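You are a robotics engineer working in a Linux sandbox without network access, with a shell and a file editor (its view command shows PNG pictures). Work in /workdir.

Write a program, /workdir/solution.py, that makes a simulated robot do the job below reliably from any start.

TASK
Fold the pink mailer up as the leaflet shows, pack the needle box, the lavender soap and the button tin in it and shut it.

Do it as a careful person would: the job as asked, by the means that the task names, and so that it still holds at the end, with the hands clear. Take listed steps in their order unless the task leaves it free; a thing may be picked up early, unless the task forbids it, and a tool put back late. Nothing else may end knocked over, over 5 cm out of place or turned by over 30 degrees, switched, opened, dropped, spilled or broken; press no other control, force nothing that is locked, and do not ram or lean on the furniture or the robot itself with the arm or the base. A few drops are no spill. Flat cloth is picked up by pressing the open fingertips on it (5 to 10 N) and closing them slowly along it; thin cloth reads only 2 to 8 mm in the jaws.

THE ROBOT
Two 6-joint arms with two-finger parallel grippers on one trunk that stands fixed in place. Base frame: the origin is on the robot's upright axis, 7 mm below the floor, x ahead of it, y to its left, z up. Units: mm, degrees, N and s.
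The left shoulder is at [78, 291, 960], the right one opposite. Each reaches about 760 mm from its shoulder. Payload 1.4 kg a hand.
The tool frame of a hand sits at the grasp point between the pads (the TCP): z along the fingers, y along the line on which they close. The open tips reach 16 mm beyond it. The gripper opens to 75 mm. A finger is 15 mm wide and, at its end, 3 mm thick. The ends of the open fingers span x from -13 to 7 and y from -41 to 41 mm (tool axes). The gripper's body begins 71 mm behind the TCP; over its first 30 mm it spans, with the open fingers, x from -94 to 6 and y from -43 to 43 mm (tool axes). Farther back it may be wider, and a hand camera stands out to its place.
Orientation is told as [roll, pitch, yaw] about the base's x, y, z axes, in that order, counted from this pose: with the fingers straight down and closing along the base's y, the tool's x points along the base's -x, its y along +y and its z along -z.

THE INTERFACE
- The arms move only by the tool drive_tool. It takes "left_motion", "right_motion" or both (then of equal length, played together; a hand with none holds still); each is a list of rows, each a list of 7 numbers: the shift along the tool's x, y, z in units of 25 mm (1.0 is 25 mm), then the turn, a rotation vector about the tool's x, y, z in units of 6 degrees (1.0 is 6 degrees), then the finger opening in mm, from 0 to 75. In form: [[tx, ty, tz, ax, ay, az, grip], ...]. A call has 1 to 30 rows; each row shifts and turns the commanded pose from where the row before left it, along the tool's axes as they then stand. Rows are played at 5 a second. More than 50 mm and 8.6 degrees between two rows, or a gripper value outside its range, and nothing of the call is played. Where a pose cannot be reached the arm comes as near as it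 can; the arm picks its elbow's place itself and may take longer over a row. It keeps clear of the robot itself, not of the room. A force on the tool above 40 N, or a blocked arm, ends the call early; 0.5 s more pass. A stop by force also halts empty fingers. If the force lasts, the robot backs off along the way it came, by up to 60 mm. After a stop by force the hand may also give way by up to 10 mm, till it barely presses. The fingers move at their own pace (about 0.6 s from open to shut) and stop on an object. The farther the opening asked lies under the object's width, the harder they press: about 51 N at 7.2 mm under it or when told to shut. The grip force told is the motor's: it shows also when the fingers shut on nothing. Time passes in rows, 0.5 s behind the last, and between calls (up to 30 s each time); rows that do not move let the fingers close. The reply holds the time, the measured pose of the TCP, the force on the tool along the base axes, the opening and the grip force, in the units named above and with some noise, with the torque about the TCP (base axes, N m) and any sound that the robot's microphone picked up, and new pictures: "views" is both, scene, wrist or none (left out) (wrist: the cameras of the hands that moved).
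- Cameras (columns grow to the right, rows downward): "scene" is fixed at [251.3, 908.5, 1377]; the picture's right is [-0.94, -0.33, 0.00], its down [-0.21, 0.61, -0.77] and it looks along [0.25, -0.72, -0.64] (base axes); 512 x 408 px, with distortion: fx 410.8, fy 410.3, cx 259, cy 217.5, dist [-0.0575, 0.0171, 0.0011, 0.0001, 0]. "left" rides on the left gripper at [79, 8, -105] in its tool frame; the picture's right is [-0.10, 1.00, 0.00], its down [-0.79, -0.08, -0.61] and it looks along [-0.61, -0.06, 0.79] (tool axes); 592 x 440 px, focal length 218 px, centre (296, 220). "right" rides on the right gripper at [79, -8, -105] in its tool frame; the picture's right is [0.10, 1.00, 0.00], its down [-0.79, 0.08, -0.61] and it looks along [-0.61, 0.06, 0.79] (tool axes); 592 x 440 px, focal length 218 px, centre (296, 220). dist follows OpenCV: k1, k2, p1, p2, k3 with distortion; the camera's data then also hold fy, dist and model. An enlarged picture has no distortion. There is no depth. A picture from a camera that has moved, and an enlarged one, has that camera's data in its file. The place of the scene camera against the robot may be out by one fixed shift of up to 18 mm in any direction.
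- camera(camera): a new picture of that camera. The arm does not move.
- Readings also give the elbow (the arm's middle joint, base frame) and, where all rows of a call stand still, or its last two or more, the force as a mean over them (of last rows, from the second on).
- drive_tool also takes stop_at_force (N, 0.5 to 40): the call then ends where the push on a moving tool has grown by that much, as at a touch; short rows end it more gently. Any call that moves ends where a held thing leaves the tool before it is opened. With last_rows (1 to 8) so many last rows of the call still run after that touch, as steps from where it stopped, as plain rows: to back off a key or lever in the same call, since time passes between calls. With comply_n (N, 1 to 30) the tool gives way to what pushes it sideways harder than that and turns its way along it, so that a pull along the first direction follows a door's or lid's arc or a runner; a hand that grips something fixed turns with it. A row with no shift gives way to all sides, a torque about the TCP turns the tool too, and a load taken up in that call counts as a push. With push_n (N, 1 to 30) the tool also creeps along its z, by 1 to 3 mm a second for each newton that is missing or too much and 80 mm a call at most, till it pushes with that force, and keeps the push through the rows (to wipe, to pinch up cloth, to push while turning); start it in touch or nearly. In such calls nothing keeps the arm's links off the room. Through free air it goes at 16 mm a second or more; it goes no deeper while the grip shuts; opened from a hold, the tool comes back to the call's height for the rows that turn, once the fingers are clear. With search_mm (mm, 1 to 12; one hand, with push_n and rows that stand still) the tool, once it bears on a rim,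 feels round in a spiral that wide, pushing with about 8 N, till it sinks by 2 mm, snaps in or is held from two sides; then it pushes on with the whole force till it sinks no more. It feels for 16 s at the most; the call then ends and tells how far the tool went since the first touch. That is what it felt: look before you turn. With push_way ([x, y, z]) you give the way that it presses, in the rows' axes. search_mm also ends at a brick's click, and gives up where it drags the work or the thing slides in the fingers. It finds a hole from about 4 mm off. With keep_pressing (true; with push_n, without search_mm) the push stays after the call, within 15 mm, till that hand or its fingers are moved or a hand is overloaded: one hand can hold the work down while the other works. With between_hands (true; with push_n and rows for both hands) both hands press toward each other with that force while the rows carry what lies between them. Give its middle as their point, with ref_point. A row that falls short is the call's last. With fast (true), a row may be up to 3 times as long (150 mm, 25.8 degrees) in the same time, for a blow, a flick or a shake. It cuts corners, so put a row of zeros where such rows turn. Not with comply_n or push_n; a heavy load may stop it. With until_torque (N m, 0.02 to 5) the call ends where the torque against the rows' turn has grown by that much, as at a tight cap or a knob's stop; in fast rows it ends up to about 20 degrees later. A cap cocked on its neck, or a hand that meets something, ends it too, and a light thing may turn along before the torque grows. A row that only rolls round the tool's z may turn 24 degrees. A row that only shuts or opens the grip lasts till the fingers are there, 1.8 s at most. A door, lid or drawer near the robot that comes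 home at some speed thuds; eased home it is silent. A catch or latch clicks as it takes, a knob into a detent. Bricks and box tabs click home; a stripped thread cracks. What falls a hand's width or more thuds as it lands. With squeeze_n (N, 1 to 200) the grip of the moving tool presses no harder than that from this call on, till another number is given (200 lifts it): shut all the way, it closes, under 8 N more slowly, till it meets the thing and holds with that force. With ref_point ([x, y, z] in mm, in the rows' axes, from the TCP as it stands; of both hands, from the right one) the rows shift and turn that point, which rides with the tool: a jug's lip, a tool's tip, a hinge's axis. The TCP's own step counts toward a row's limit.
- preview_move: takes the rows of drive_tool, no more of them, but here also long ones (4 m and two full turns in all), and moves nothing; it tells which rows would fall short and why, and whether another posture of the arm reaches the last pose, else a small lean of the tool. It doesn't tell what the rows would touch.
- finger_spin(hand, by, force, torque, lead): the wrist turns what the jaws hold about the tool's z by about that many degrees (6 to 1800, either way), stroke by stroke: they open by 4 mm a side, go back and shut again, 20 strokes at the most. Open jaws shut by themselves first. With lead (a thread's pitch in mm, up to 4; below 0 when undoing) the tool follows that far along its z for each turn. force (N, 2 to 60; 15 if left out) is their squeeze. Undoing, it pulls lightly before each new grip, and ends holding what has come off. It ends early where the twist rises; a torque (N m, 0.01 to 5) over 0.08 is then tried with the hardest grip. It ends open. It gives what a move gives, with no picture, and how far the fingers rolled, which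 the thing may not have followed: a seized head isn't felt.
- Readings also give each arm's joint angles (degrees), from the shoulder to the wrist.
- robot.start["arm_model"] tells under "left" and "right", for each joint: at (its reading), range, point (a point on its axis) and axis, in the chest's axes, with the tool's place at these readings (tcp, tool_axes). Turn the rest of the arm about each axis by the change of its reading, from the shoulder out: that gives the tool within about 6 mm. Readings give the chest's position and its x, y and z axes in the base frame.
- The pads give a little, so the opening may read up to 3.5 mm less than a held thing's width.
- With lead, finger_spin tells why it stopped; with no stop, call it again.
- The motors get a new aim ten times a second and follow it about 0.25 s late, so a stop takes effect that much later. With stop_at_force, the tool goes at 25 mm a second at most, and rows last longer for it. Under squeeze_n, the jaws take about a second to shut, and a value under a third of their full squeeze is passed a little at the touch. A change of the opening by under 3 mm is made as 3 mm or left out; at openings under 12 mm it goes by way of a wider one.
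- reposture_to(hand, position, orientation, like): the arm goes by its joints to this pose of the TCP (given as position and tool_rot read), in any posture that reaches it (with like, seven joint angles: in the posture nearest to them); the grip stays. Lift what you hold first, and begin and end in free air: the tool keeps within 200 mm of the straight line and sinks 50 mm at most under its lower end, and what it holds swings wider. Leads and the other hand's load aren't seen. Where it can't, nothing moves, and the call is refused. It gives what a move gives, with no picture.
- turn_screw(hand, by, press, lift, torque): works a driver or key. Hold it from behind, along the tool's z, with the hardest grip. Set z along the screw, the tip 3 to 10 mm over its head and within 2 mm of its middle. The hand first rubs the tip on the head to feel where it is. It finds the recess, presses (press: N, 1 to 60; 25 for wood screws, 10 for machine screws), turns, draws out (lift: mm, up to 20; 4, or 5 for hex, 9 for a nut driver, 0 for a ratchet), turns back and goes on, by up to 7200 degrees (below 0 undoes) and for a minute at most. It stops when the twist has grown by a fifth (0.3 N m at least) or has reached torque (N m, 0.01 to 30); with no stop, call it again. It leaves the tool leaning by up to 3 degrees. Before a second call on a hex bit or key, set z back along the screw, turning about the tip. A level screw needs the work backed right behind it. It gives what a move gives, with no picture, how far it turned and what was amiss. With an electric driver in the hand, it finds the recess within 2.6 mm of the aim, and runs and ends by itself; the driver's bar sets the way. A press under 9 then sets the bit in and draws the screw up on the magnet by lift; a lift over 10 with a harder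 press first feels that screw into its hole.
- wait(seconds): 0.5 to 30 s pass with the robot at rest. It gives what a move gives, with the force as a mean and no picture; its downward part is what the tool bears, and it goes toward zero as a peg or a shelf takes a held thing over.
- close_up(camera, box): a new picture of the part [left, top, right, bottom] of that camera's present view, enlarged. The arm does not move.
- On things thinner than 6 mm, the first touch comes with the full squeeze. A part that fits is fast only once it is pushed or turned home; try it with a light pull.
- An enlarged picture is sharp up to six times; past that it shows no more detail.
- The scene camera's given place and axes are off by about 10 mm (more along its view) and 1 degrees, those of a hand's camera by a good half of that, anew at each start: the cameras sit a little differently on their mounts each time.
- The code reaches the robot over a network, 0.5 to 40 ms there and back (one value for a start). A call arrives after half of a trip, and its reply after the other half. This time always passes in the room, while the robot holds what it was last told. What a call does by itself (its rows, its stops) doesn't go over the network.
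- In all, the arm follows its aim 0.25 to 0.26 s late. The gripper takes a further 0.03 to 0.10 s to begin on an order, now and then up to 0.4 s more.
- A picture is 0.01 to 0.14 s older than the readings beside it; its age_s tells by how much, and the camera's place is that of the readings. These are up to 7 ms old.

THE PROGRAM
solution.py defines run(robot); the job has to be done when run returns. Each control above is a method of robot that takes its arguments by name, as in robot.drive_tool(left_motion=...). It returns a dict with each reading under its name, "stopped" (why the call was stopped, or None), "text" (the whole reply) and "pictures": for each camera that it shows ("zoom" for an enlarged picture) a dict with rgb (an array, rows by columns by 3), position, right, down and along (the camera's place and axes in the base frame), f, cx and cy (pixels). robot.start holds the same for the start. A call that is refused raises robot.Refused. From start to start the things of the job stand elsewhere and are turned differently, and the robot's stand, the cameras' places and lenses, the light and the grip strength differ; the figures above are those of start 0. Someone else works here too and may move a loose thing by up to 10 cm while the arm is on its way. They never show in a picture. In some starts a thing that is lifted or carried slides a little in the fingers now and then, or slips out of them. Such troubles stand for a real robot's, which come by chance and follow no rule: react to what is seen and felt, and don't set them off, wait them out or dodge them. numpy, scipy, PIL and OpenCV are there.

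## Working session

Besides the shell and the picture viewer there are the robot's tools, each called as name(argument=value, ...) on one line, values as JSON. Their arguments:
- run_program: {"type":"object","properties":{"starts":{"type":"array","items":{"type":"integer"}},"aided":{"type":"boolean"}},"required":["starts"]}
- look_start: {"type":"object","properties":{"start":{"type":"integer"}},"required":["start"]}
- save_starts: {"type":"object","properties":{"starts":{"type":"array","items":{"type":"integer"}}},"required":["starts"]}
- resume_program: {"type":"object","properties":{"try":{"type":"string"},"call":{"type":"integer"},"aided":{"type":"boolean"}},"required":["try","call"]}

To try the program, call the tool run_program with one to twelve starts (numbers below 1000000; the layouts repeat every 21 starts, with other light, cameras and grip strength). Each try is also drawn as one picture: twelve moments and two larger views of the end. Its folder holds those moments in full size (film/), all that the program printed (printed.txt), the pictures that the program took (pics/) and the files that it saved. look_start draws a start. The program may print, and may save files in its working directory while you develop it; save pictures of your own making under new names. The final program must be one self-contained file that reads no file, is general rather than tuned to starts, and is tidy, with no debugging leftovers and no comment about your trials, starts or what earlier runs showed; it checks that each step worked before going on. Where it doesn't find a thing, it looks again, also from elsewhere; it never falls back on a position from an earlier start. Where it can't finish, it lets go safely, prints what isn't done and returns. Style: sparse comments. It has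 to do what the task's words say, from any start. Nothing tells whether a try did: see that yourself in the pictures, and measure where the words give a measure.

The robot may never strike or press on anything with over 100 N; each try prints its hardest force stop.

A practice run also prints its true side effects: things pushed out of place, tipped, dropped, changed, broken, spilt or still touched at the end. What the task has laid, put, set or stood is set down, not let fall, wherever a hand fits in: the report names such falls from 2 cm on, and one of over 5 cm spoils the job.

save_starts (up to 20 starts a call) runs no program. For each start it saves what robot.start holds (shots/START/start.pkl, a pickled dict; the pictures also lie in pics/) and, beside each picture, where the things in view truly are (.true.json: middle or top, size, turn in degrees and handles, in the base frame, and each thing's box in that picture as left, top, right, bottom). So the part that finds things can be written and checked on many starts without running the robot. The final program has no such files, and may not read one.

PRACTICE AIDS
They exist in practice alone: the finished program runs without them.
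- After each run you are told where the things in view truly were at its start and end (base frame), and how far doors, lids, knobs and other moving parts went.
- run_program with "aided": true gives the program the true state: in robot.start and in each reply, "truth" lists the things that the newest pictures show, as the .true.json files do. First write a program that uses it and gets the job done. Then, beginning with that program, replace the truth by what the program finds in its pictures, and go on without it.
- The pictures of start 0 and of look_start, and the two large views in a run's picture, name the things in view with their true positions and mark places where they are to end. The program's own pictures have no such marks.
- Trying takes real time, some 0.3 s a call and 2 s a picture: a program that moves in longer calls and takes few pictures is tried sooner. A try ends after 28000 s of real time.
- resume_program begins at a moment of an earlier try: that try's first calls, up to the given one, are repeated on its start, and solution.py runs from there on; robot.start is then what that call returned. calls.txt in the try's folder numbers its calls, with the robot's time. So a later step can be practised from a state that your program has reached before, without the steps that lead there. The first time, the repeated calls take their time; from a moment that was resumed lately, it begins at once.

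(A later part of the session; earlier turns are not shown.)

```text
start 194: the program ran to its end; ended at 1998 s after 895 calls; force stops 1, the hardest at 40 N; side effects: none; picture: runs/142_start194/film.png
truly, at the start (base frame, mm): pink mailer middle [447.0, 288.0, 732.0], turned -128.0 degrees; needle box middle [536.0, -220.0, 746.0], turned -111.0 degrees; pink mailer inside top [450.0, 286.0, 733.0], turned -128.0 degrees; lavender soap middle [622.0, -261.0, 747.0], turned -120.0 degrees; button tin middle [450.0, -180.0, 747.0], turned -115.0 degrees; pink mailer right front ear middle [301.0, 250.0, 732.0], turned to -0.0 degrees (shut 90.0, open 0.0); pink mailer right outer wall middle [364.0, 182.0, 732.0], turned to -0.0 degrees (shut 90.0, open 0.0); pink mailer right wall top middle [339.0, 151.0, 732.0], turned to 0.0 degrees (shut 90.0, open 0.0); pink mailer right inner wall middle [315.0, 120.0, 732.0], turned to 0.0 degrees (shut 90.0, open 0.0); pink mailer front wall middle [374.0, 345.0, 732.0], turned to 0.0 degrees (shut 90.0, open 0.0); pink mailer right back ear middle [445.0, 137.0, 732.0], turned to 0.0 degrees (shut 90.0, open 0.0); pink mailer back wall middle [520.0, 231.0, 732.0], turned to -0.0 degrees (shut 90.0, open 0.0); pink mailer right lid wing middle [521.0, 85.0, 732.0], turned to 0.0 degrees (shut 90.0, open 0.0); pink mailer left front ear middle [449.0, 439.0, 732.0], turned to -0.0 degrees (shut 90.0, open 0.0); pink mailer lid middle [592.0, 174.0, 732.0], turned to -0.0 degrees (shut 90.0, open 0.0); pink mailer left outer wall middle [531.0, 394.0, 732.0], turned to -0.0 degrees (shut 90.0, open 0.0)
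truly, at the end (base frame, mm): pink mailer middle [410.0, 19.0, 732.0], turned -86.0 degrees; pink mailer left wall top middle [404.0, 114.0, 805.0], turned to 88.3 degrees (shut 90.0, open 0.0); pink mailer left outer wall middle [403.0, 117.0, 769.0], turned to 89.6 degrees (shut 90.0, open 0.0); pink mailer left front ear middle [372.0, 112.0, 767.0], turned to 89.5 degrees (shut 90.0, open 0.0); pink mailer left lid wing middle [406.0, 104.0, 776.0], turned to 93.2 degrees (shut 90.0, open 0.0); narrow cream board middle [537.0, -219.0, 734.0], turned -116.0 degrees; pink mailer right wall top middle [417.0, -76.0, 805.0], turned to 91.5 degrees (shut 90.0, open 0.0); pink mailer right outer wall middle [417.0, -79.0, 769.0], turned to 89.6 degrees (shut 90.0, open 0.0); pink mailer right inner wall middle [417.0, -72.0, 769.0], turned to 88.0 degrees (shut 90.0, open 0.0); pink mailer lid middle [411.0, 19.0, 803.0], turned to 91.4 degrees (shut 90.0, open 0.0)
truly, parts that move: pink mailer right front ear turns from 90 (shut) to 0 (open) degrees: -0 at the start, -65.2 to 145.1 on the way, 89.5 at the end; pink mailer right outer wall turns from 90 (shut) to 0 (open) degrees: -0 at the start, -4.1 to 90.8 on the way, 89.6 at the end; pink mailer right wall top turns from 90 (shut) to 0 (open) degrees: 0 at the start, -0.2 to 95 on the way, 91.5 at the end; pink mailer right inner wall turns from 90 (shut) to 0 (open) degrees: 0 at the start, 0 to 129.1 on the way, 88 at the end; pink mailer front wall turns from 90 (shut) to 0 (open) degrees: 0 at the start, 0 to 157.5 on the way, 89.3 at the end; pink mailer right back ear turns from 90 (shut) to 0 (open) degrees: 0 at the start, -18.1 to 146 on the way, 89.5 at the end; pink mailer back wall turns from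 90 (shut) to 0 (open) degrees: -0 at the start, -0.3 to 143.4 on the way, 91 at the end; pink mailer right lid wing turns from 90 (shut) to 0 (open) degrees: 0 at the start, -0.2 to 155.8 on the way, 89.2 at the end
The mailer is folded, packed and shut.
DONE

start 195: the program ran to its end; ended at 2027 s after 855 calls; force stops 0; side effects: none; picture: runs/142_start195/film.png
truly, at the start (base frame, mm): pink mailer middle [423.0, 362.0, 734.0], turned -53.0 degrees; needle box middle [594.0, -40.0, 749.0], turned -168.0 degrees; pink mailer inside top [426.0, 364.0, 736.0], turned -53.0 degrees; lavender soap middle [608.0, -134.0, 749.0], turned -177.0 degrees; button tin middle [580.0, 54.0, 749.0], turned -172.0 degrees; pink mailer front wall middle [349.0, 306.0, 734.0], turned to 0.0 degrees (shut 90.0, open 0.0); pink mailer right front ear middle [422.0, 211.0, 734.0], turned to -0.0 degrees (shut 90.0, open 0.0); pink mailer left front ear middle [277.0, 402.0, 734.0], turned to -0.0 degrees (shut 90.0, open 0.0); pink mailer right outer wall middle [504.0, 254.0, 734.0], turned to -0.0 degrees (shut 90.0, open 0.0); pink mailer right wall top middle [528.0, 222.0, 734.0], turned to 0.0 degrees (shut 90.0, open 0.0); pink mailer left outer wall middle [341.0, 469.0, 734.0], turned to -0.0 degrees (shut 90.0, open 0.0); pink mailer right inner wall middle [552.0, 191.0, 734.0], turned to 0.0 degrees (shut 90.0, open 0.0); pink mailer back wall middle [497.0, 418.0, 734.0], turned to -0.0 degrees (shut 90.0, open 0.0); pink mailer right back ear middle [568.0, 321.0, 734.0], turned to 0.0 degrees (shut 90.0, open 0.0); pink mailer left wall top middle [317.0, 501.0, 734.0], turned to 0.0 degrees (shut 90.0, open 0.0); pink mailer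 left back ear middle [423.0, 513.0, 734.0], turned to 0.0 degrees (shut 90.0, open 0.0)
truly, at the end (base frame, mm): pink mailer right wall top middle [450.0, -103.0, 808.0], turned to 82.3 degrees (shut 90.0, open 0.0); pink mailer right front ear middle [421.0, -115.0, 770.0], turned to 89.5 degrees (shut 90.0, open 0.0); pink mailer left wall top middle [379.0, 74.0, 808.0], turned to 88.5 degrees (shut 90.0, open 0.0); pink mailer right outer wall middle [451.0, -106.0, 771.0], turned to 89.7 degrees (shut 90.0, open 0.0); pink mailer right inner wall middle [449.0, -100.0, 772.0], turned to 97.1 degrees (shut 90.0, open 0.0); pink mailer right lid wing middle [449.0, -95.0, 778.0], turned to 89.2 degrees (shut 90.0, open 0.0); pink mailer left outer wall middle [378.0, 77.0, 771.0], turned to 89.6 degrees (shut 90.0, open 0.0); pink mailer left lid wing middle [384.0, 67.0, 778.0], turned to 89.2 degrees (shut 90.0, open 0.0); pink mailer front wall middle [362.0, -36.0, 771.0], turned to 89.3 degrees (shut 90.0, open 0.0); pink mailer tuck flap middle [365.0, -35.0, 770.0], turned to 88.3 degrees (shut 90.0, open 0.0)
truly, parts that move: pink mailer front wall turns from 90 (shut) to 0 (open) degrees: 0 at the start, 0 to 153.7 on the way, 89.3 at the end; pink mailer right front ear turns from 90 (shut) to 0 (open) degrees: -0 at the start, -52.4 to 144.5 on the way, 89.5 at the end; pink mailer left front ear turns from 90 (shut) to 0 (open) degrees: -0 at the start, -52.4 to 144.8 on the way, 89.5 at the end; pink mailer right outer wall turns from 90 (shut) to 0 (open) degrees: -0 at the start, -0 to 90.9 on the way, 89.7 at the end; pink mailer right wall top turns from 90 (shut) to 0 (open) degrees: 0 at the start, -1.7 to 85.4 on the way, 82.3 at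 the end; pink mailer left outer wall turns from 90 (shut) to 0 (open) degrees: -0 at the start, -0.1 to 90.3 on the way, 89.6 at the end; pink mailer right inner wall turns from 90 (shut) to 0 (open) degrees: 0 at the start, 0 to 134.6 on the way, 97.1 at the end; pink mailer back wall turns from 90 (shut) to 0 (open) degrees: -0 at the start, -1 to 140.4 on the way, 91 at the end
The mailer is folded, packed and shut.
DONE

start 197: the program ran to its end; ended at 2001 s after 896 calls; force stops 0; side effects: none; picture: runs/142_start197/film.png
truly, at the start (base frame, mm): pink mailer middle [448.0, 91.0, 742.0], turned -105.0 degrees; needle box middle [539.0, -342.0, 756.0], turned 143.0 degrees; pink mailer inside top [452.0, 90.0, 743.0], turned -105.0 degrees; lavender soap middle [477.0, -414.0, 757.0], turned 134.0 degrees; button tin middle [601.0, -270.0, 757.0], turned 139.0 degrees; pink mailer right front ear middle [328.0, -1.0, 742.0], turned to -0.0 degrees (shut 90.0, open 0.0); pink mailer front wall middle [359.0, 115.0, 742.0], turned to 0.0 degrees (shut 90.0, open 0.0); pink mailer right outer wall middle [413.0, -40.0, 742.0], turned to -0.0 degrees (shut 90.0, open 0.0); pink mailer right wall top middle [403.0, -78.0, 742.0], turned to 0.0 degrees (shut 90.0, open 0.0); pink mailer right inner wall middle [392.0, -116.0, 742.0], turned to 0.0 degrees (shut 90.0, open 0.0); pink mailer left front ear middle [391.0, 231.0, 742.0], turned to -0.0 degrees (shut 90.0, open 0.0); pink mailer right back ear middle [505.0, -49.0, 742.0], turned to 0.0 degrees (shut 90.0, open 0.0); pink mailer back wall middle [538.0, 66.0, 742.0], turned to -0.0 degrees (shut 90.0, open 0.0); pink mailer left outer wall middle [483.0, 221.0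, 742.0], turned to -0.0 degrees (shut 90.0, open 0.0); pink mailer left wall top middle [494.0, 260.0, 742.0], turned to 0.0 degrees (shut 90.0, open 0.0); pink mailer left back ear middle [568.0, 183.0, 742.0], turned to 0.0 degrees (shut 90.0, open 0.0)
truly, at the end (base frame, mm): narrow cream board middle [540.0, -342.0, 744.0], turned 139.0 degrees; pink mailer right wall top middle [469.0, -114.0, 815.0], turned to 87.6 degrees (shut 90.0, open 0.0); pink mailer right front ear middle [439.0, -126.0, 777.0], turned to 89.5 degrees (shut 90.0, open 0.0); pink mailer right outer wall middle [470.0, -117.0, 778.0], turned to 89.6 degrees (shut 90.0, open 0.0); pink mailer right inner wall middle [467.0, -111.0, 779.0], turned to 91.9 degrees (shut 90.0, open 0.0); pink mailer right lid wing middle [468.0, -106.0, 785.0], turned to 89.2 degrees (shut 90.0, open 0.0); pink mailer left wall top middle [401.0, 63.0, 815.0], turned to 88.9 degrees (shut 90.0, open 0.0); pink mailer left outer wall middle [399.0, 67.0, 778.0], turned to 89.6 degrees (shut 90.0, open 0.0); pink mailer left lid wing middle [405.0, 57.0, 785.0], turned to 89.4 degrees (shut 90.0, open 0.0); pink mailer front wall middle [381.0, -46.0, 778.0], turned to 89.3 degrees (shut 90.0, open 0.0); pink mailer tuck flap middle [384.0, -45.0, 777.0], turned to 88.3 degrees (shut 90.0, open 0.0); pink mailer lid middle [435.0, -25.0, 812.0], turned to 91.4 degrees (shut 90.0, open 0.0)
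truly, parts that move: pink mailer right front ear turns from 90 (shut) to 0 (open) degrees: -0 at the start, -71.8 to 144.1 on the way, 89.5 at the end; pink mailer front wall turns from 90 (shut) to 0 (open) degrees: 0 at the start, 0 to 159.4 on the way, 89.3 at the end; pink mailer right outer wall turns from 90 (shut) to 0 (open) degrees: -0 at the start, -0 to 90.3 on the way, 89.6 at the end; pink mailer right wall top turns from 90 (shut) to 0 (open) degrees: 0 at the start, 0 to 90.3 on the way, 87.6 at the end; pink mailer right inner wall turns from 90 (shut) to 0 (open) degrees: 0 at the start, 0 to 133 on the way, 91.9 at the end; pink mailer left front ear turns from 90 (shut) to 0 (open) degrees: -0 at the start, -71.8 to 145 on the way, 89.5 at the end; pink mailer right back ear turns from 90 (shut) to 0 (open) degrees: 0 at the start, -15.6 to 144.5 on the way, 89.5 at the end; pink mailer back wall turns from 90 (shut) to 0 (open) degrees: -0 at the start, -0.7 to 142.3 on the way, 91 at the end
The mailer is folded, packed and shut.
DONE

start 198: the program ran to its end; ended at 1836 s after 812 calls; force stops 0; side effects: none; picture: runs/142_start198/film.png
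truly, at the start (base frame, mm): pink mailer middle [438.0, -28.0, 736.0], turned -31.0 degrees; needle box middle [362.0, -337.0, 750.0], turned 101.0 degrees; pink mailer inside top [440.0, -24.0, 737.0], turned -31.0 degrees; lavender soap middle [268.0, -349.0, 751.0], turned 92.0 degrees; button tin middle [456.0, -325.0, 751.0], turned 97.0 degrees; pink mailer left front ear middle [287.0, -43.0, 736.0], turned to -0.0 degrees (shut 90.0, open 0.0); pink mailer left wall top middle [288.0, 63.0, 736.0], turned to 0.0 degrees (shut 90.0, open 0.0); pink mailer left outer wall middle [322.0, 43.0, 736.0], turned to -0.0 degrees (shut 90.0, open 0.0); pink mailer left inner wall middle [255.0, 84.0, 736.0], turned to 0.0 degrees (shut 90.0, open 0.0); narrow cream board middle [362.0, -337.0, 738.0], turned 97.0 degrees; pink mailer front wall middle [389.0, -107.0, 736.0], turned to 0.0 degrees (shut 90.0, open 0.0); pink mailer left back ear middle [383.0, 113.0, 736.0], turned to 0.0 degrees (shut 90.0, open 0.0); pink mailer right front ear middle [493.0, -168.0, 736.0], turned to -0.0 degrees (shut 90.0, open 0.0); pink mailer back wall middle [486.0, 52.0, 736.0], turned to -0.0 degrees (shut 90.0, open 0.0); pink mailer left lid wing middle [436.0, 189.0, 736.0], turned to 0.0 degrees (shut 90.0, open 0.0); pink mailer lid middle [534.0, 130.0, 736.0], turned to -0.0 degrees (shut 90.0, open 0.0)
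truly, at the end (base frame, mm): narrow cream board middle [363.0, -338.0, 738.0], turned 97.0 degrees; pink mailer right wall top middle [462.0, -111.0, 809.0], turned to 87.6 degrees (shut 90.0, open 0.0); pink mailer right front ear middle [433.0, -123.0, 771.0], turned to 89.5 degrees (shut 90.0, open 0.0); pink mailer right outer wall middle [464.0, -115.0, 772.0], turned to 89.6 degrees (shut 90.0, open 0.0); pink mailer right inner wall middle [461.0, -108.0, 773.0], turned to 91.8 degrees (shut 90.0, open 0.0); pink mailer right lid wing middle [461.0, -102.0, 779.0], turned to 91.6 degrees (shut 90.0, open 0.0); pink mailer left wall top middle [391.0, 65.0, 809.0], turned to 87.9 degrees (shut 90.0, open 0.0); pink mailer left outer wall middle [390.0, 68.0, 772.0], turned to 89.6 degrees (shut 90.0, open 0.0); pink mailer left back ear middle [419.0, 76.0, 770.0], turned to 89.5 degrees (shut 90.0, open 0.0); pink mailer left lid wing middle [396.0, 59.0, 779.0], turned to 89.2 degrees (shut 90.0, open 0.0); pink mailer front wall middle [374.0, -44.0, 772.0], turned to 89.3 degrees (shut 90.0, open 0.0); pink mailer tuck flap middle [377.0, -43.0, 771.0], turned to 88.3 degrees (shut 90.0, open 0.0); pink mailer lid middle [427.0, -23.0, 806.0], turned to 91.4 degrees (shut 90.0, open 0.0)
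truly, parts that move: pink mailer left front ear turns from 90 (shut) to 0 (open) degrees: -0 at the start, -63.1 to 144.3 on the way, 89.5 at the end; pink mailer left wall top turns from 90 (shut) to 0 (open) degrees: 0 at the start, 0 to 90.5 on the way, 87.9 at the end; pink mailer left outer wall turns from 90 (shut) to 0 (open) degrees: -0 at the start, -0.1 to 90.3 on the way, 89.6 at the end; pink mailer left inner wall turns from 90 (shut) to 0 (open) degrees: 0 at the start, 0 to 130 on the way, 91.5 at the end; pink mailer front wall turns from 90 (shut) to 0 (open) degrees: 0 at the start, 0 to 156.9 on the way, 89.3 at the end; pink mailer left back ear turns from 90 (shut) to 0 (open) degrees: 0 at the start, -17.4 to 145.9 on the way, 89.5 at the end; pink mailer right front ear turns from 90 (shut) to 0 (open) degrees: -0 at the start, -63.1 to 145.7 on the way, 89.5 at the end; pink mailer back wall turns from 90 (shut) to 0 (open) degrees: -0 at the start, -0.9 to 143 on the way, 91 at the end
The mailer is folded, packed and shut.
DONE

start 200: the program ran to its end; ended at 1806 s after 816 calls; force stops 0; side effects: none; picture: runs/142_start200/film.png
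truly, at the start (base frame, mm): pink mailer middle [363.0, 178.0, 737.0], turned -151.0 degrees; needle box middle [429.0, -196.0, 751.0], turned 81.0 degrees; pink mailer inside top [365.0, 174.0, 738.0], turned -151.0 degrees; lavender soap middle [336.0, -175.0, 752.0], turned 72.0 degrees; button tin middle [521.0, -217.0, 752.0], turned 77.0 degrees; pink mailer right back ear middle [302.0, 39.0, 737.0], turned to 0.0 degrees (shut 90.0, open 0.0); pink mailer right outer wall middle [245.0, 112.0, 737.0], turned to -0.0 degrees (shut 90.0, open 0.0); pink mailer back wall middle [408.0, 96.0, 737.0], turned to -0.0 degrees (shut 90.0, open 0.0); pink mailer right wall top middle [210.0, 93.0, 737.0], turned to -0.0 degrees (shut 90.0, open 0.0); pink mailer right lid wing middle [352.0, -39.0, 737.0], turned to 0.0 degrees (shut 90.0, open 0.0); pink mailer right inner wall middle [176.0, 74.0, 737.0], turned to -0.0 degrees (shut 90.0, open 0.0); pink mailer lid middle [452.0, 16.0, 737.0], turned to -0.0 degrees (shut 90.0, open 0.0); pink mailer right front ear middle [213.0, 200.0, 737.0], turned to -0.0 degrees (shut 90.0, open 0.0); pink mailer front wall middle [318.0, 259.0, 737.0], turned to 0.0 degrees (shut 90.0, open 0.0); narrow cream board middle [429.0, -196.0, 739.0], turned 77.0 degrees; pink mailer left back ear middle [512.0, 156.0, 737.0], turned to 0.0 degrees (shut 90.0, open 0.0)
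truly, at the end (base frame, mm): pink mailer middle [440.0, 18.0, 737.0], turned -70.0 degrees; narrow cream board middle [429.0, -196.0, 739.0], turned 77.0 degrees; pink mailer left wall top middle [407.0, 107.0, 810.0], turned to 88.8 degrees (shut 90.0, open 0.0); pink mailer left outer wall middle [406.0, 110.0, 774.0], turned to 89.6 degrees (shut 90.0, open 0.0); pink mailer left lid wing middle [412.0, 100.0, 781.0], turned to 90.7 degrees (shut 90.0, open 0.0); pink mailer right wall top middle [473.0, -71.0, 810.0], turned to 89.3 degrees (shut 90.0, open 0.0); pink mailer right front ear middle [444.0, -82.0, 772.0], turned to 89.5 degrees (shut 90.0, open 0.0); pink mailer right outer wall middle [475.0, -75.0, 774.0], turned to 89.6 degrees (shut 90.0, open 0.0); pink mailer right inner wall middle [472.0, -68.0, 774.0], turned to 90.1 degrees (shut 90.0, open 0.0)
truly, parts that move: pink mailer right back ear turns from 90 (shut) to 0 (open) degrees: 0 at the start, -28 to 145.2 on the way, 89.5 at the end; pink mailer right outer wall turns from 90 (shut) to 0 (open) degrees: -0 at the start, -1 to 91.7 on the way, 89.6 at the end; pink mailer back wall turns from 90 (shut) to 0 (open) degrees: -0 at the start, -0.1 to 147.4 on the way, 90.9 at the end; pink mailer right wall top turns from 90 (shut) to 0 (open) degrees: -0 at the start, -7.8 to 92 on the way, 89.3 at the end; pink mailer right lid wing turns from 90 (shut) to 0 (open) degrees: 0 at the start, -2.2 to 164.4 on the way, 96.1 at the end; pink mailer right inner wall turns from 90 (shut) to 0 (open) degrees: -0 at the start, -1.4 to 132.8 on the way, 90.1 at the end; pink mailer lid turns from 90 (shut) to 0 (open) degrees: -0 at the start, -84.4 to 106 on the way, 91.5 at the end; pink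 mailer right front ear turns from 90 (shut) to 0 (open) degrees: -0 at the start, -68.6 to 144.1 on the way, 89.5 at the end
The mailer is folded, packed and shut.
DONE

start 202: the program ran to its end; ended at 1760 s after 789 calls; force stops 0; side effects: none; picture: runs/142_start202/film.png
truly, at the start (base frame, mm): pink mailer middle [427.0, 121.0, 739.0], turned -63.0 degrees; needle box middle [382.0, -280.0, 753.0], turned 104.0 degrees; pink mailer inside top [430.0, 123.0, 740.0], turned -63.0 degrees; lavender soap middle [289.0, -296.0, 754.0], turned 95.0 degrees; button tin middle [476.0, -264.0, 754.0], turned 100.0 degrees; narrow cream board middle [382.0, -280.0, 741.0], turned 100.0 degrees; pink mailer front wall middle [344.0, 79.0, 739.0], turned to 0.0 degrees (shut 90.0, open 0.0); pink mailer right front ear middle [398.0, -28.0, 739.0], turned to -0.0 degrees (shut 90.0, open 0.0); pink mailer left front ear middle [291.0, 187.0, 739.0], turned to -0.0 degrees (shut 90.0, open 0.0); pink mailer right inner wall middle [522.0, -71.0, 739.0], turned to 0.0 degrees (shut 90.0, open 0.0); pink mailer right outer wall middle [487.0, 0.0, 739.0], turned to -0.0 degrees (shut 90.0, open 0.0); pink mailer right wall top middle [505.0, -36.0, 739.0], turned to 0.0 degrees (shut 90.0, open 0.0); pink mailer left outer wall middle [366.0, 241.0, 739.0], turned to -0.0 degrees (shut 90.0, open 0.0); pink mailer left wall top middle [348.0, 277.0, 739.0], turned to 0.0 degrees (shut 90.0, open 0.0); pink mailer back wall middle [510.0, 162.0, 739.0], turned to -0.0 degrees (shut 90.0, open 0.0); pink mailer left inner wall middle [331.0, 312.0, 739.0], turned to 0.0 degrees (shut 90.0, open 0.0)
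truly, at the end (base frame, mm): narrow cream board middle [383.0, -280.0, 741.0], turned 100.0 degrees; pink mailer right wall top middle [447.0, -104.0, 812.0], turned to 88.2 degrees (shut 90.0, open 0.0); pink mailer right front ear middle [418.0, -116.0, 774.0], turned to 89.5 degrees (shut 90.0, open 0.0); pink mailer right outer wall middle [449.0, -107.0, 776.0], turned to 89.6 degrees (shut 90.0, open 0.0); pink mailer right inner wall middle [446.0, -101.0, 776.0], turned to 91.2 degrees (shut 90.0, open 0.0); pink mailer left wall top middle [375.0, 72.0, 812.0], turned to 88.4 degrees (shut 90.0, open 0.0); pink mailer right lid wing middle [446.0, -95.0, 782.0], turned to 91.8 degrees (shut 90.0, open 0.0); pink mailer left outer wall middle [373.0, 75.0, 776.0], turned to 89.6 degrees (shut 90.0, open 0.0); pink mailer left lid wing middle [380.0, 64.0, 782.0], turned to 91.2 degrees (shut 90.0, open 0.0); pink mailer front wall middle [358.0, -38.0, 775.0], turned to 89.3 degrees (shut 90.0, open 0.0); pink mailer tuck flap middle [361.0, -37.0, 774.0], turned to 88.3 degrees (shut 90.0, open 0.0)
truly, parts that move: pink mailer front wall turns from 90 (shut) to 0 (open) degrees: 0 at the start, 0 to 150.1 on the way, 89.3 at the end; pink mailer right front ear turns from 90 (shut) to 0 (open) degrees: -0 at the start, -35.9 to 144.5 on the way, 89.5 at the end; pink mailer left front ear turns from 90 (shut) to 0 (open) degrees: -0 at the start, -39.8 to 144.8 on the way, 89.5 at the end; pink mailer right inner wall turns from 90 (shut) to 0 (open) degrees: 0 at the start, -0.1 to 130.9 on the way, 91.2 at the end; pink mailer right outer wall turns from 90 (shut) to 0 (open) degrees: -0 at the start, -0 to 92 on the way, 89.6 at the end; pink mailer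 right wall top turns from 90 (shut) to 0 (open) degrees: 0 at the start, -0.5 to 91.3 on the way, 88.2 at the end; pink mailer left outer wall turns from 90 (shut) to 0 (open) degrees: -0 at the start, -0 to 90.3 on the way, 89.6 at the end; pink mailer left wall top turns from 90 (shut) to 0 (open) degrees: 0 at the start, -0.8 to 91.1 on the way, 88.4 at the end
The mailer is folded, packed and shut.
DONE

start 203: the program ran to its end; ended at 2764 s after 1149 calls; force stops 0; side effects: none; picture: runs/142_start203/film.png
truly, at the start (base frame, mm): pink mailer middle [331.0, 326.0, 747.0], turned -72.0 degrees; needle box middle [515.0, -26.0, 761.0], turned -94.0 degrees; pink mailer inside top [334.0, 328.0, 748.0], turned -72.0 degrees; lavender soap middle [609.0, -39.0, 762.0], turned -103.0 degrees; button tin middle [421.0, -12.0, 762.0], turned -98.0 degrees; pink mailer front wall middle [242.0, 298.0, 747.0], turned to 0.0 degrees (shut 90.0, open 0.0); pink mailer right front ear middle [281.0, 184.0, 747.0], turned to -0.0 degrees (shut 90.0, open 0.0); pink mailer right outer wall middle [373.0, 198.0, 747.0], turned to -0.0 degrees (shut 90.0, open 0.0); pink mailer right wall top middle [385.0, 160.0, 747.0], turned to 0.0 degrees (shut 90.0, open 0.0); pink mailer back wall middle [419.0, 355.0, 747.0], turned to -0.0 degrees (shut 90.0, open 0.0); pink mailer right back ear middle [455.0, 241.0, 747.0], turned to 0.0 degrees (shut 90.0, open 0.0); pink mailer left front ear middle [206.0, 412.0, 747.0], turned to -0.0 degrees (shut 90.0, open 0.0); pink mailer right inner wall middle [397.0, 123.0, 747.0], turned to 0.0 degrees (shut 90.0, open 0.0); pink mailer left outer wall middle [289.0, 455.0, 747.0], turned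 to -0.0 degrees (shut 90.0, open 0.0); pink mailer left back ear middle [380.0, 469.0, 747.0], turned to 0.0 degrees (shut 90.0, open 0.0); pink mailer left wall top middle [276.0, 493.0, 747.0], turned to 0.0 degrees (shut 90.0, open 0.0)
truly, at the end (base frame, mm): pink mailer middle [391.0, 200.0, 747.0], turned -54.0 degrees; pink mailer left wall top middle [336.0, 277.0, 820.0], turned to 87.5 degrees (shut 90.0, open 0.0); pink mailer left lid wing middle [343.0, 270.0, 790.0], turned to 93.7 degrees (shut 90.0, open 0.0); pink mailer left outer wall middle [334.0, 280.0, 783.0], turned to 89.6 degrees (shut 90.0, open 0.0); pink mailer lid middle [392.0, 200.0, 817.0], turned to 91.4 degrees (shut 90.0, open 0.0); pink mailer back wall middle [437.0, 232.0, 783.0], turned to 91.0 degrees (shut 90.0, open 0.0); pink mailer tuck flap middle [347.0, 168.0, 782.0], turned to 88.3 degrees (shut 90.0, open 0.0); pink mailer front wall middle [345.0, 167.0, 783.0], turned to 89.3 degrees (shut 90.0, open 0.0); pink mailer right wall top middle [447.0, 122.0, 820.0], turned to 88.2 degrees (shut 90.0, open 0.0); pink mailer right inner wall middle [444.0, 125.0, 784.0], turned to 91.2 degrees (shut 90.0, open 0.0); pink mailer right outer wall middle [449.0, 119.0, 783.0], turned to 89.6 degrees (shut 90.0, open 0.0)
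truly, parts that move: pink mailer front wall turns from 90 (shut) to 0 (open) degrees: 0 at the start, 0 to 147.4 on the way, 89.3 at the end; pink mailer right front ear turns from 90 (shut) to 0 (open) degrees: -0 at the start, -27.9 to 144.8 on the way, 89.5 at the end; pink mailer right outer wall turns from 90 (shut) to 0 (open) degrees: -0 at the start, -4.7 to 90.4 on the way, 89.6 at the end; pink mailer right wall top turns from 90 (shut) to 0 (open) degrees: 0 at the start, -0.2 to 90.8 on the way, 88.2 at the end; pink mailer back wall turns from 90 (shut) to 0 (open) degrees: -0 at the start, -1 to 142.3 on the way, 91 at the end; pink mailer right back ear turns from 90 (shut) to 0 (open) degrees: 0 at the start, -14.9 to 145.9 on the way, 89.5 at the end; pink mailer left front ear turns from 90 (shut) to 0 (open) degrees: -0 at the start, -27.9 to 144.8 on the way, 89.5 at the end; pink mailer right inner wall turns from 90 (shut) to 0 (open) degrees: 0 at the start, 0 to 126.7 on the way, 91.2 at the end
The mailer is folded, packed and shut.
DONE

start 205: the program ran to its end; ended at 2040 s after 918 calls; force stops 0; side effects: none; picture: runs/142_start205/film.png
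truly, at the start (base frame, mm): pink mailer middle [457.0, 249.0, 739.0], turned 156.0 degrees; needle box middle [520.0, -233.0, 754.0], turned 21.0 degrees; pink mailer inside top [455.0, 245.0, 741.0], turned 156.0 degrees; lavender soap middle [492.0, -142.0, 754.0], turned 12.0 degrees; button tin middle [547.0, -324.0, 754.0], turned 17.0 degrees; pink mailer right lid wing middle [277.0, 128.0, 739.0], turned to 0.0 degrees (shut 90.0, open 0.0); pink mailer right back ear middle [310.0, 215.0, 739.0], turned to 0.0 degrees (shut 90.0, open 0.0); pink mailer lid middle [381.0, 81.0, 739.0], turned to -0.0 degrees (shut 90.0, open 0.0); pink mailer back wall middle [419.0, 164.0, 739.0], turned to -0.0 degrees (shut 90.0, open 0.0); pink mailer tuck flap middle [346.0, 1.0, 739.0], turned to -0.0 degrees (shut 90.0, open 0.0); pink mailer right outer wall middle [334.0, 304.0, 739.0], turned to -0.0 degrees (shut 90.0, open 0.0); pink mailer right wall top middle [297.0, 321.0, 739.0], turned to 0.0 degrees (shut 90.0, open 0.0); pink mailer left lid wing middle [486.0, 35.0, 739.0], turned to 0.0 degrees (shut 90.0, open 0.0); pink mailer right inner wall middle [261.0, 337.0, 739.0], turned to 0.0 degrees (shut 90.0, open 0.0); pink mailer left back ear middle [529.0, 116.0, 739.0], turned to 0.0 degrees (shut 90.0, open 0.0); pink mailer right front ear middle [385.0, 382.0, 739.0], turned to -0.0 degrees (shut 90.0, open 0.0)
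truly, at the end (base frame, mm): pink mailer middle [402.0, 105.0, 739.0], turned -68.0 degrees; pink mailer left wall top middle [366.0, 193.0, 812.0], turned to 88.4 degrees (shut 90.0, open 0.0); pink mailer left outer wall middle [365.0, 196.0, 776.0], turned to 89.6 degrees (shut 90.0, open 0.0); pink mailer left inner wall middle [367.0, 189.0, 777.0], turned to 91.0 degrees (shut 90.0, open 0.0); pink mailer left lid wing middle [372.0, 184.0, 783.0], turned to 94.3 degrees (shut 90.0, open 0.0); narrow cream board middle [520.0, -233.0, 742.0], turned 17.0 degrees; pink mailer lid middle [402.0, 105.0, 810.0], turned to 91.4 degrees (shut 90.0, open 0.0); pink mailer back wall middle [453.0, 126.0, 776.0], turned to 91.0 degrees (shut 90.0, open 0.0); pink mailer tuck flap middle [352.0, 84.0, 775.0], turned to 88.3 degrees (shut 90.0, open 0.0); pink mailer front wall middle [349.0, 83.0, 776.0], turned to 89.3 degrees (shut 90.0, open 0.0)
truly, parts that move: pink mailer right lid wing turns from 90 (shut) to 0 (open) degrees: 0 at the start, -2 to 166.8 on the way, 91.7 at the end; pink mailer right back ear turns from 90 (shut) to 0 (open) degrees: 0 at the start, -18.3 to 144.7 on the way, 89.5 at the end; pink mailer lid turns from 90 (shut) to 0 (open) degrees: -0 at the start, -80.5 to 106.7 on the way, 91.4 at the end; pink mailer back wall turns from 90 (shut) to 0 (open) degrees: -0 at the start, -0.4 to 143.3 on the way, 91 at the end; pink mailer tuck flap turns from 90 (shut) to 0 (open) degrees: -0 at the start, -0.1 to 134.7 on the way, 88.3 at the end; pink mailer right outer wall turns from 90 (shut) to 0 (open) degrees: -0 at the start, -2 to 92.6 on the way, 89.6 at the end; pink mailer right wall top turns from 90 (shut) to 0 (open) degrees: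 0 at the start, -1.4 to 91.6 on the way, 89.9 at the end; pink mailer left lid wing turns from 90 (shut) to 0 (open) degrees: 0 at the start, 0 to 168.4 on the way, 94.3 at the end
The mailer is folded, packed and shut.
DONE

start 209: the program ran to its end; ended at 1874 s after 818 calls; force stops 1, the hardest at 40 N; side effects: none; picture: runs/142_start209/film.png
truly, at the start (base frame, mm): pink mailer middle [463.0, 57.0, 751.0], turned -96.0 degrees; needle box middle [541.0, -369.0, 765.0], turned 62.0 degrees; pink mailer inside top [467.0, 57.0, 752.0], turned -96.0 degrees; lavender soap middle [461.0, -319.0, 766.0], turned 53.0 degrees; button tin middle [622.0, -420.0, 766.0], turned 58.0 degrees; pink mailer front wall middle [371.0, 67.0, 751.0], turned to 0.0 degrees (shut 90.0, open 0.0); pink mailer right front ear middle [359.0, -52.0, 751.0], turned to -0.0 degrees (shut 90.0, open 0.0); pink mailer right inner wall middle [439.0, -156.0, 751.0], turned to 0.0 degrees (shut 90.0, open 0.0); pink mailer left front ear middle [386.0, 187.0, 751.0], turned to -0.0 degrees (shut 90.0, open 0.0); pink mailer right outer wall middle [448.0, -77.0, 751.0], turned to -0.0 degrees (shut 90.0, open 0.0); pink mailer right wall top middle [444.0, -117.0, 751.0], turned to 0.0 degrees (shut 90.0, open 0.0); narrow cream board middle [541.0, -369.0, 753.0], turned 58.0 degrees; pink mailer left outer wall middle [478.0, 191.0, 751.0], turned to -0.0 degrees (shut 90.0, open 0.0); pink mailer back wall middle [556.0, 47.0, 751.0], turned to -0.0 degrees (shut 90.0, open 0.0); pink mailer right back ear middle [541.0, -73.0, 751.0], turned to 0.0 degrees (shut 90.0, open 0.0); pink mailer left wall top middle [483.0, 231.0, 751.0], turned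 to 0.0 degrees (shut 90.0, open 0.0)
truly, at the end (base frame, mm): pink mailer middle [425.0, -22.0, 751.0], turned -68.0 degrees; narrow cream board middle [542.0, -369.0, 753.0], turned 58.0 degrees; pink mailer right front ear middle [431.0, -122.0, 786.0], turned to 89.5 degrees (shut 90.0, open 0.0); pink mailer right wall top middle [460.0, -111.0, 824.0], turned to 89.5 degrees (shut 90.0, open 0.0); pink mailer left wall top middle [389.0, 66.0, 824.0], turned to 89.9 degrees (shut 90.0, open 0.0); pink mailer right outer wall middle [461.0, -114.0, 788.0], turned to 89.6 degrees (shut 90.0, open 0.0); pink mailer right inner wall middle [459.0, -107.0, 788.0], turned to 90.0 degrees (shut 90.0, open 0.0); pink mailer right lid wing middle [458.0, -99.0, 795.0], turned to 96.4 degrees (shut 90.0, open 0.0); pink mailer left outer wall middle [388.0, 69.0, 788.0], turned to 89.6 degrees (shut 90.0, open 0.0); pink mailer left lid wing middle [394.0, 59.0, 795.0], turned to 89.9 degrees (shut 90.0, open 0.0); pink mailer front wall middle [372.0, -43.0, 787.0], turned to 89.3 degrees (shut 90.0, open 0.0); pink mailer tuck flap middle [375.0, -42.0, 786.0], turned to 88.2 degrees (shut 90.0, open 0.0); pink mailer lid middle [425.0, -22.0, 822.0], turned to 91.4 degrees (shut 90.0, open 0.0)
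truly, parts that move: pink mailer front wall turns from 90 (shut) to 0 (open) degrees: 0 at the start, 0 to 150.5 on the way, 89.3 at the end; pink mailer right front ear turns from 90 (shut) to 0 (open) degrees: -0 at the start, -38.7 to 145.2 on the way, 89.5 at the end; pink mailer right inner wall turns from 90 (shut) to 0 (open) degrees: 0 at the start, 0 to 127 on the way, 90 at the end; pink mailer left front ear turns from 90 (shut) to 0 (open) degrees: -0 at the start, -41.4 to 145 on the way, 89.5 at the end; pink mailer right outer wall turns from 90 (shut) to 0 (open) degrees: -0 at the start, -0.4 to 92.1 on the way, 89.6 at the end; pink mailer right wall top turns from 90 (shut) to 0 (open) degrees: 0 at the start, -0.6 to 91.6 on the way, 89.5 at the end; pink mailer left outer wall turns from 90 (shut) to 0 (open) degrees: -0 at the start, -0 to 90.3 on the way, 89.6 at the end; pink mailer back wall turns from 90 (shut) to 0 (open) degrees: -0 at the start, -1.3 to 139.9 on the way, 91 at the end
The mailer is folded, packed and shut.
DONE
```

```bash
cd /workdir; grep -n -B6 -A4 "passed its limit" runs/142_start182/log.txt | cut -c1-220; echo; grep -n "passed its limit" runs/142_start{194,209}/log.txt | cut -c1-200 | grep STOP; echo; grep -n -A32 ">> roll_side 1" runs/142_start195/log.txt | cut -c1-170
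```

```text
25-== 184 [407, 257, 749] y15 
26-   shift [381. 245.  15.] 1 left
27-== 194 [403, 242, 749] y14 
28-   shift [381. 254.  19.] 3 left
29-== 203 [399, 248, 749] y18 
30-   shift [389. 249.  19.] 1 left
31:   ## STOP 207 stopped in row 4 (left hand): the force on the tool passed its limit at 40 N (the readings are from after the stop); the commanded pose is now the measured one
32:TROUBLE stopped in row 4 (left hand): the force on the tool passed its limit at 40 N (the readings are from after the stop); the commanded pose is now the measured one
33-== 218 
34->> start_lid    best pose [395 230 -20] 26 6
35-   shift [371. 215.   7.] 6 left
36-== 227 [379, 210, 749] y8 
--
179-1167 g1.00 l -79,80,133 e -4,1,-1 F -5,3,-2 w51.6 [416, 193, 753] y-55 t2 lid=-32 w-=102
180-1169 g1.00 l -55,85,129 e -2,-0,-1 F -3,3,-2 w39.7 [416, 193, 751] y-55 t1 lid=-42 w-=136
181-1171 g1.00 l -51,89,127 e -2,2,-1 F -2,0,0 w13.5 [416, 193, 750] y-56 t1 lid=-37 w-=164
182-1173 g1.00 l -50,86,129 e -1,2,-1 F -2,4,-2 w39.7 w-=146
183-1175 g1.00 l -123,85,133 e -0,7,-1 F 2,-4,1 w53.7 [416, 193, 749] y-55 lid=-35 w-=89
184-== 1182 [416, 192, 749] y-55  TIN[-3.  7. 27.]
185:>> raise_lid plan 26 left plan 12 left sunk13    ## STOP 1184 stopped in row 2 (right hand): the force on the tool passed its limit at 123 N (the readings are from after the stop); the commanded pose is now the measu
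186:TROUBLE stopped in row 2 (right hand): the force on the tool passed its limit at 123 N (the readings are from after the stop); the commanded pose is now the measured one
187-== 1194 
188->> raise_lid plan 26 left plan 12 left sunk5 == 1212 lid=8
189->> tuck_in plan 26 left sunk4 1217 g1.00 l -4,19,203 e -4,-3,1 F 3,2,2 w62.4 back=91 tuck=62
190-1219 g1.00 l -4,19,185 e -4,-2,-1 F 3,2,3 w70.5 lid=11 tuck=79

runs/142_start194/log.txt:22:plan 31 right sunk3    ## STOP 244 stopped in row 7 (left hand): the force on the tool passed its limit at 40 N (the readings are from after the stop); the commanded pose 
runs/142_start209/log.txt:8:   ## STOP 47 stopped in row 4 (right hand): the force on the tool passed its limit at 40 N (the readings are from after the stop); the commanded pose is now the measured o

45:>> roll_side 1 plan 22 right sunk0    ## STOP 419 stopped in row 21 (right hand): the held thing left the tool; the commanded pose is now the measured one
46-421 .down r 75,22,62 e -3,-3,2 F 5,-2,5 w46.7 [376, 100, 734] y-91 front=92 back=68 fe-=90 fe+=90 be+=90 o+=90 t+=11 i+=99
47-423 .ease l -100,-24,46 e -5,-2,-0 F -2,4,3 w2.5 front=88 i+=102
48-sunk-0 429 .down r 74,23,51 e -6,-2,0 F 6,-2,3 w39.3 [376, 101, 734] y-90 back=84 fe-=82 be-=91 t+=9 i+=123
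49-431 .down r 72,22,43 e -6,-3,4 F 2,0,5 w44.6 i+=126
50-433 .down r 72,22,25 e -3,-3,-1 F 2,0,4 w48.3 front=89 i+=134
51-435 .ease l -100,25,48 e -5,3,1 F -1,0,0 w2.3 [376, 101, 736] y-90 t1 back=81 be-=92
52-437 .down r 88,19,16 e -7,-7,4 F 2,0,16 w16.1 [376, 101, 734] y-90 t+=62 i+=112
53-442 .a9.9 r 92,24,27 e -3,-2,1 F -1,1,-3 w9.4 [376, 100, 734] y-89 t+=59 i+=120
54-448 .hard r 97,17,9 e 2,-8,-3 F 1,-2,31 w9.2 [376, 99, 734] y-89 t+=72 i+=108
55-450 .open r 95,18,9 e 0,-8,-4 F -0,-2,29 w15.2 t+=78 i+=101
56-453 .a9.6 r 93,24,25 e -2,-1,-1 F -1,-1,-1 w9.9 [376, 100, 734] y-89 t+=66 i+=113
57-455 .a9.3 r 93,24,26 e -2,-2,-1 F 1,-1,-0 w9.7 t+=64 i+=115
58-   ## 458 heard: click, click
59-460 .hard r 97,17,8 e 2,-9,-4 F -1,-3,31 w9.4 back=83 t+=81 i+=99
60-462 .open r 95,17,8 e -0,-9,-5 F -2,-3,28 w15.4 t+=84 i+=96
61-== 470 [377, 97, 734] y-89 fe-=80 be-=77 ~ lid=-31(-26) tuck=11(5)
62->> start_side -1 plan 9 left sunk1 == 483 
63->> raise_side -1 plan 13 left sunk-0 == 503 [376, 99, 734] y-88 t-=3 i-=47
64->> roll_side -1 plan 20 left sunk-2 508 .down l -77,16,55 e 1,-9,-4 F -1,-0,-0 w47.8 [376, 98, 734] y-88 back=88 fe-=90 be-=90 o-=90 t-=12 i-=105
65-510 .down l -77,17,48 e 3,-8,-3 F -4,-5,3 w38.4 i-=123
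66-512 .down l -76,21,39 e 2,-4,-0 F -1,-0,5 w44.4 t-=10 i-=126
67-514 .down l -75,22,26 e 0,-3,-0 F -1,1,2 w48.5 o-=89 i-=132
68-516 .down l -92,24,20 e 3,-6,4 F -2,-3,24 w15.6 o-=90 t-=72 i-=102
69-   ## STOP 520 stopped in row 4 (left hand): the held thing left the tool; the commanded pose is now the measured one
70-523 .a9.9 l -94,27,28 e 1,-3,-2 F 1,0,-0 w10.3 t-=62 i-=117
71-525 .a9.6 l -95,27,28 e 0,-3,-2 F 2,-0,-3 w9.7 i-=119
72-   ## 527 heard: click, click
73-531 .hard l -98,21,14 e -3,-9,-3 F 0,-6,32 w9.4 [376, 99, 734] y-89 t-=91 i-=90
74-533 .open l -95,21,13 e -0,-9,-3 F 3,-6,31 w14.3 
75-== 543 [376, 98, 734] y-89 
76->> pack needle box plan 4 right   off [ 5.  4. -3.] 1 grasp [13.  4. -8.] held [15.  3. -8.] above [16.  4. -9.] slip [-0. -8. -6.] drift [2. 3. 0.] put [-29.  -3.  10
77->> pack lavender soap plan 2 right   off [ 8. -1. -6.] -2 grasp [  8.   3. -11.] held [ 13.   3. -10.] above [ 14.   3. -11.] slip [ 0. -6. -4.] drift [2. 4. 0.] put [
```

```bash
cd /workdir && sed -n '/    def raise_lid/,/    def press_lid/p' src/70_job.py; sed -n '/^def clasp/,$p' src/55_strokes.py | tail -n +9; sed -n 1181,1188p runs/142_start182/calls.txt; OMP_NUM_THREADS=1 python3 exp/replay.py 142_start182/1182 | cut -c1-200; for r in 137 139 140 142; do grep -ho ">> raise_lid.*sunk-\?[0-9]*" runs/${r}_start*/log.txt | grep -o "sunk-\?[0-9]*" | tr '\n' ' '; done; echo; for r in 137 139 140 142; do grep -ho ">> tuck_in.*sunk-\?[0-9]*" runs/${r}_start*/log.txt | grep -o "sunk-\?[0-9]*" | tr '\n' ' '; done
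```

```text
    def raise_lid(self):
        def recipe(mailer):
            shapes = [mailer.folded({'lid': angle}) for angle in angles(mailer['lid'], 22, 14)]
            return [shoving(shapes, ('lid', (s * 87, 222), (s, 0)), 2.5, reach=34) for s in (-1, 1)], ridge_pins(mailer)

        self.arrange(lambda mailer: lid_tucking(mailer.folded({'lid': 6})), SQUARE, 40)
        self.shove(*self.prepare(recipe, SQUARE, 45), 2)
        self.look({'lid': 6})

    def tuck_in(self):
        arm, path = self.prepare(lid_tucking, SQUARE, HARD)
        self.guide(arm, path[1:-3], 13, squeeze_n=30)
        self.rig.move(arm, dict(push=arm.push + 0.45 * path[-3]['push'], rows=4))
        self.note(arm, 'g1.00')  # DEBUG
        self.rig.move(arm, path[-3])
        self.note(arm, 'g1.00')  # DEBUG
        if (arm.aim[0] - arm.tip) @ unit(arm.push) > 13:
            raise Trouble('the lid has sprung back')
        self.mailer = path[-3]['shape']
        self.let_go()
        self.guide(arm, path[-2:])
        self.rig.move(arm, dict(push=0 * Z, rows=3), dict(at=arm.aim[0] - 70 * arm.aim[1][:, 2]))
        self.look({'lid': 88, 'tuck': 92})
        if self.mailer['lid'] >= 72:
            self.press_lid()

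    def press_lid(self):

def wall_grips(shape, sides, force=18):
    """Holds that take a finished side by its ridge and press it down."""
    edges = [(('outer', s), (s * 152, v, 3.4), (s, 0)) for v in (0, -12, -24) for s in sides]
    return [dict(leading([shape], edge, ease=40)[1], at=rim(shape, edge)[0], first=rim(shape, edge)[0], grip=30,
                 push=-force * Z, touch=side_panels(edge[0][1]))
            for edge in edges]


def on_edge(shape, side):
    """The wish for fingers that lie across a side's ridge with one of their edges."""
    def wish(tools):
        lean = np.degrees(np.arctan2(tools[..., 2] @ shape.way(-side, 0), -tools[..., 2, 2]))
        askew = beyond(abs(tools[..., 1] @ shape.way(1, 0)), 0.35, 0.1)
        return ((lean - np.where(tools[..., 2, 0] > 0, 38, 70)) / 7) ** 2 + edgewise(tools) + askew

    return wish


def on_flat(shape, side):
    """The wish for fingers that lie there with their flat: a wing glides past them, but pressed hard they stick."""
    way = shape.way(-side * sin(50), 0.15, -cos(50))
    return lambda tools: (angle_to(tools[..., 2], way) / 8) ** 2 + (tools[..., 2, 0] / 0.25) ** 2


def ridge_pins(shape, sides=(-1, 1), force=22, manner=on_edge):
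    """Holds that lay the shut fingers on a finished side from outside."""
    return [dict(at=shape.at(s * 92, -22, HEIGHT + 2), push=-force * Z, shape=shape, wish=manner(shape, s), play=shape.way(s, 0),
                 touch=[*side_panels(s), ('wing', s)]) for s in sides]


1181 2926.4 s camera
1182 2926.4 s close_up
1183 2936.6 s drive_tool
1184 2937.3 s drive_tool
1185 2938.7 s drive_tool
1186 2940.0 s drive_tool
1187 2941.7 s drive_tool
1188 2942.4 s reposture_to
plan 26 left plan 12 left r [ 92. -22.  75.] z [-0.6  0.2 -0.8] x [-0.7  0.2  0.6] [ 32.  59.  65.  44.  38. 107.]
l [-94. 156. 116.] z [ 0.5 -0.  -0.9] x [-0.8 -0.3 -0.5] [ 17.  30.  90.  49. -28.  54.]
l [-80. 145. 124.] z [ 0.5 -0.  -0.9] x [-0.8 -0.3 -0.5] [ 14.  28.  92.  49. -28.  51.]
l [-70. 127. 143.] z [ 0.5 -0.  -0.9] x [-0.8 -0.3 -0.5] [ 12.  24.  93.  50. -27.  49.]
l [-62. 106. 157.] z [ 0.5 -0.  -0.9] x [-0.8 -0.3 -0.5] [  9.  20.  96.  50. -27.  46.]
l [-54.  74. 165.] z [ 0.5 -0.  -0.9] x [-0.8 -0.3 -0.5] [  6.  14. 102.  48. -26.  42.]
l [-53.  45. 165.] z [ 0.5 -0.2 -0.9] x [-0.9 -0.3 -0.4] [  5.  19.  95.  61. -30.  44.]
l [-53.  27. 160.] z [ 0.5 -0.2 -0.9] x [-0.9 -0.3 -0.4] [  4.  16. 101.  58. -30.  42.]
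1183 r 21; sunk0 1184 r 2; 1185 l 12; 1186 l 2; 1187 l 3; 1188 l 3; 1189 l 4; 1190 l 3; 1191 l 2; 1192 l 14; 1193 l 4; 1194 r 7; 1195 l 9; 1196 r 12; 
sunk5 sunk4 sunk4 sunk2 sunk2 sunk5 sunk4 sunk1 sunk3 sunk1 sunk2 sunk5 sunk5 sunk3 sunk1 sunk3 sunk5 sunk6 sunk1 sunk8 sunk1 sunk1 sunk4 sunk-0 sunk5 sunk-1 sunk3 sunk5 sunk5 sunk1 sunk4 sunk0 sunk13 sunk5 sunk4 sunk2 sunk2 sunk3 sunk4 sunk7 sunk5 sunk2 sunk2 sunk5 sunk2 
sunk3 sunk3 sunk5 sunk3 sunk2 sunk4 sunk3 sunk1 sunk3 sunk3 sunk1 sunk5 sunk4 sunk5 sunk3 sunk2 sunk3 sunk3 sunk2 sunk3 sunk2 sunk3 sunk2 sunk5 sunk1 sunk-0 sunk5 sunk3 sunk-0 sunk4 sunk1 sunk3 sunk3 sunk2 sunk3 sunk2 sunk3 sunk4 sunk2 sunk1 sunk3 sunk1 sunk3 sunk3 sunk3 sunk1 sunk1 sunk6 sunk2 
```

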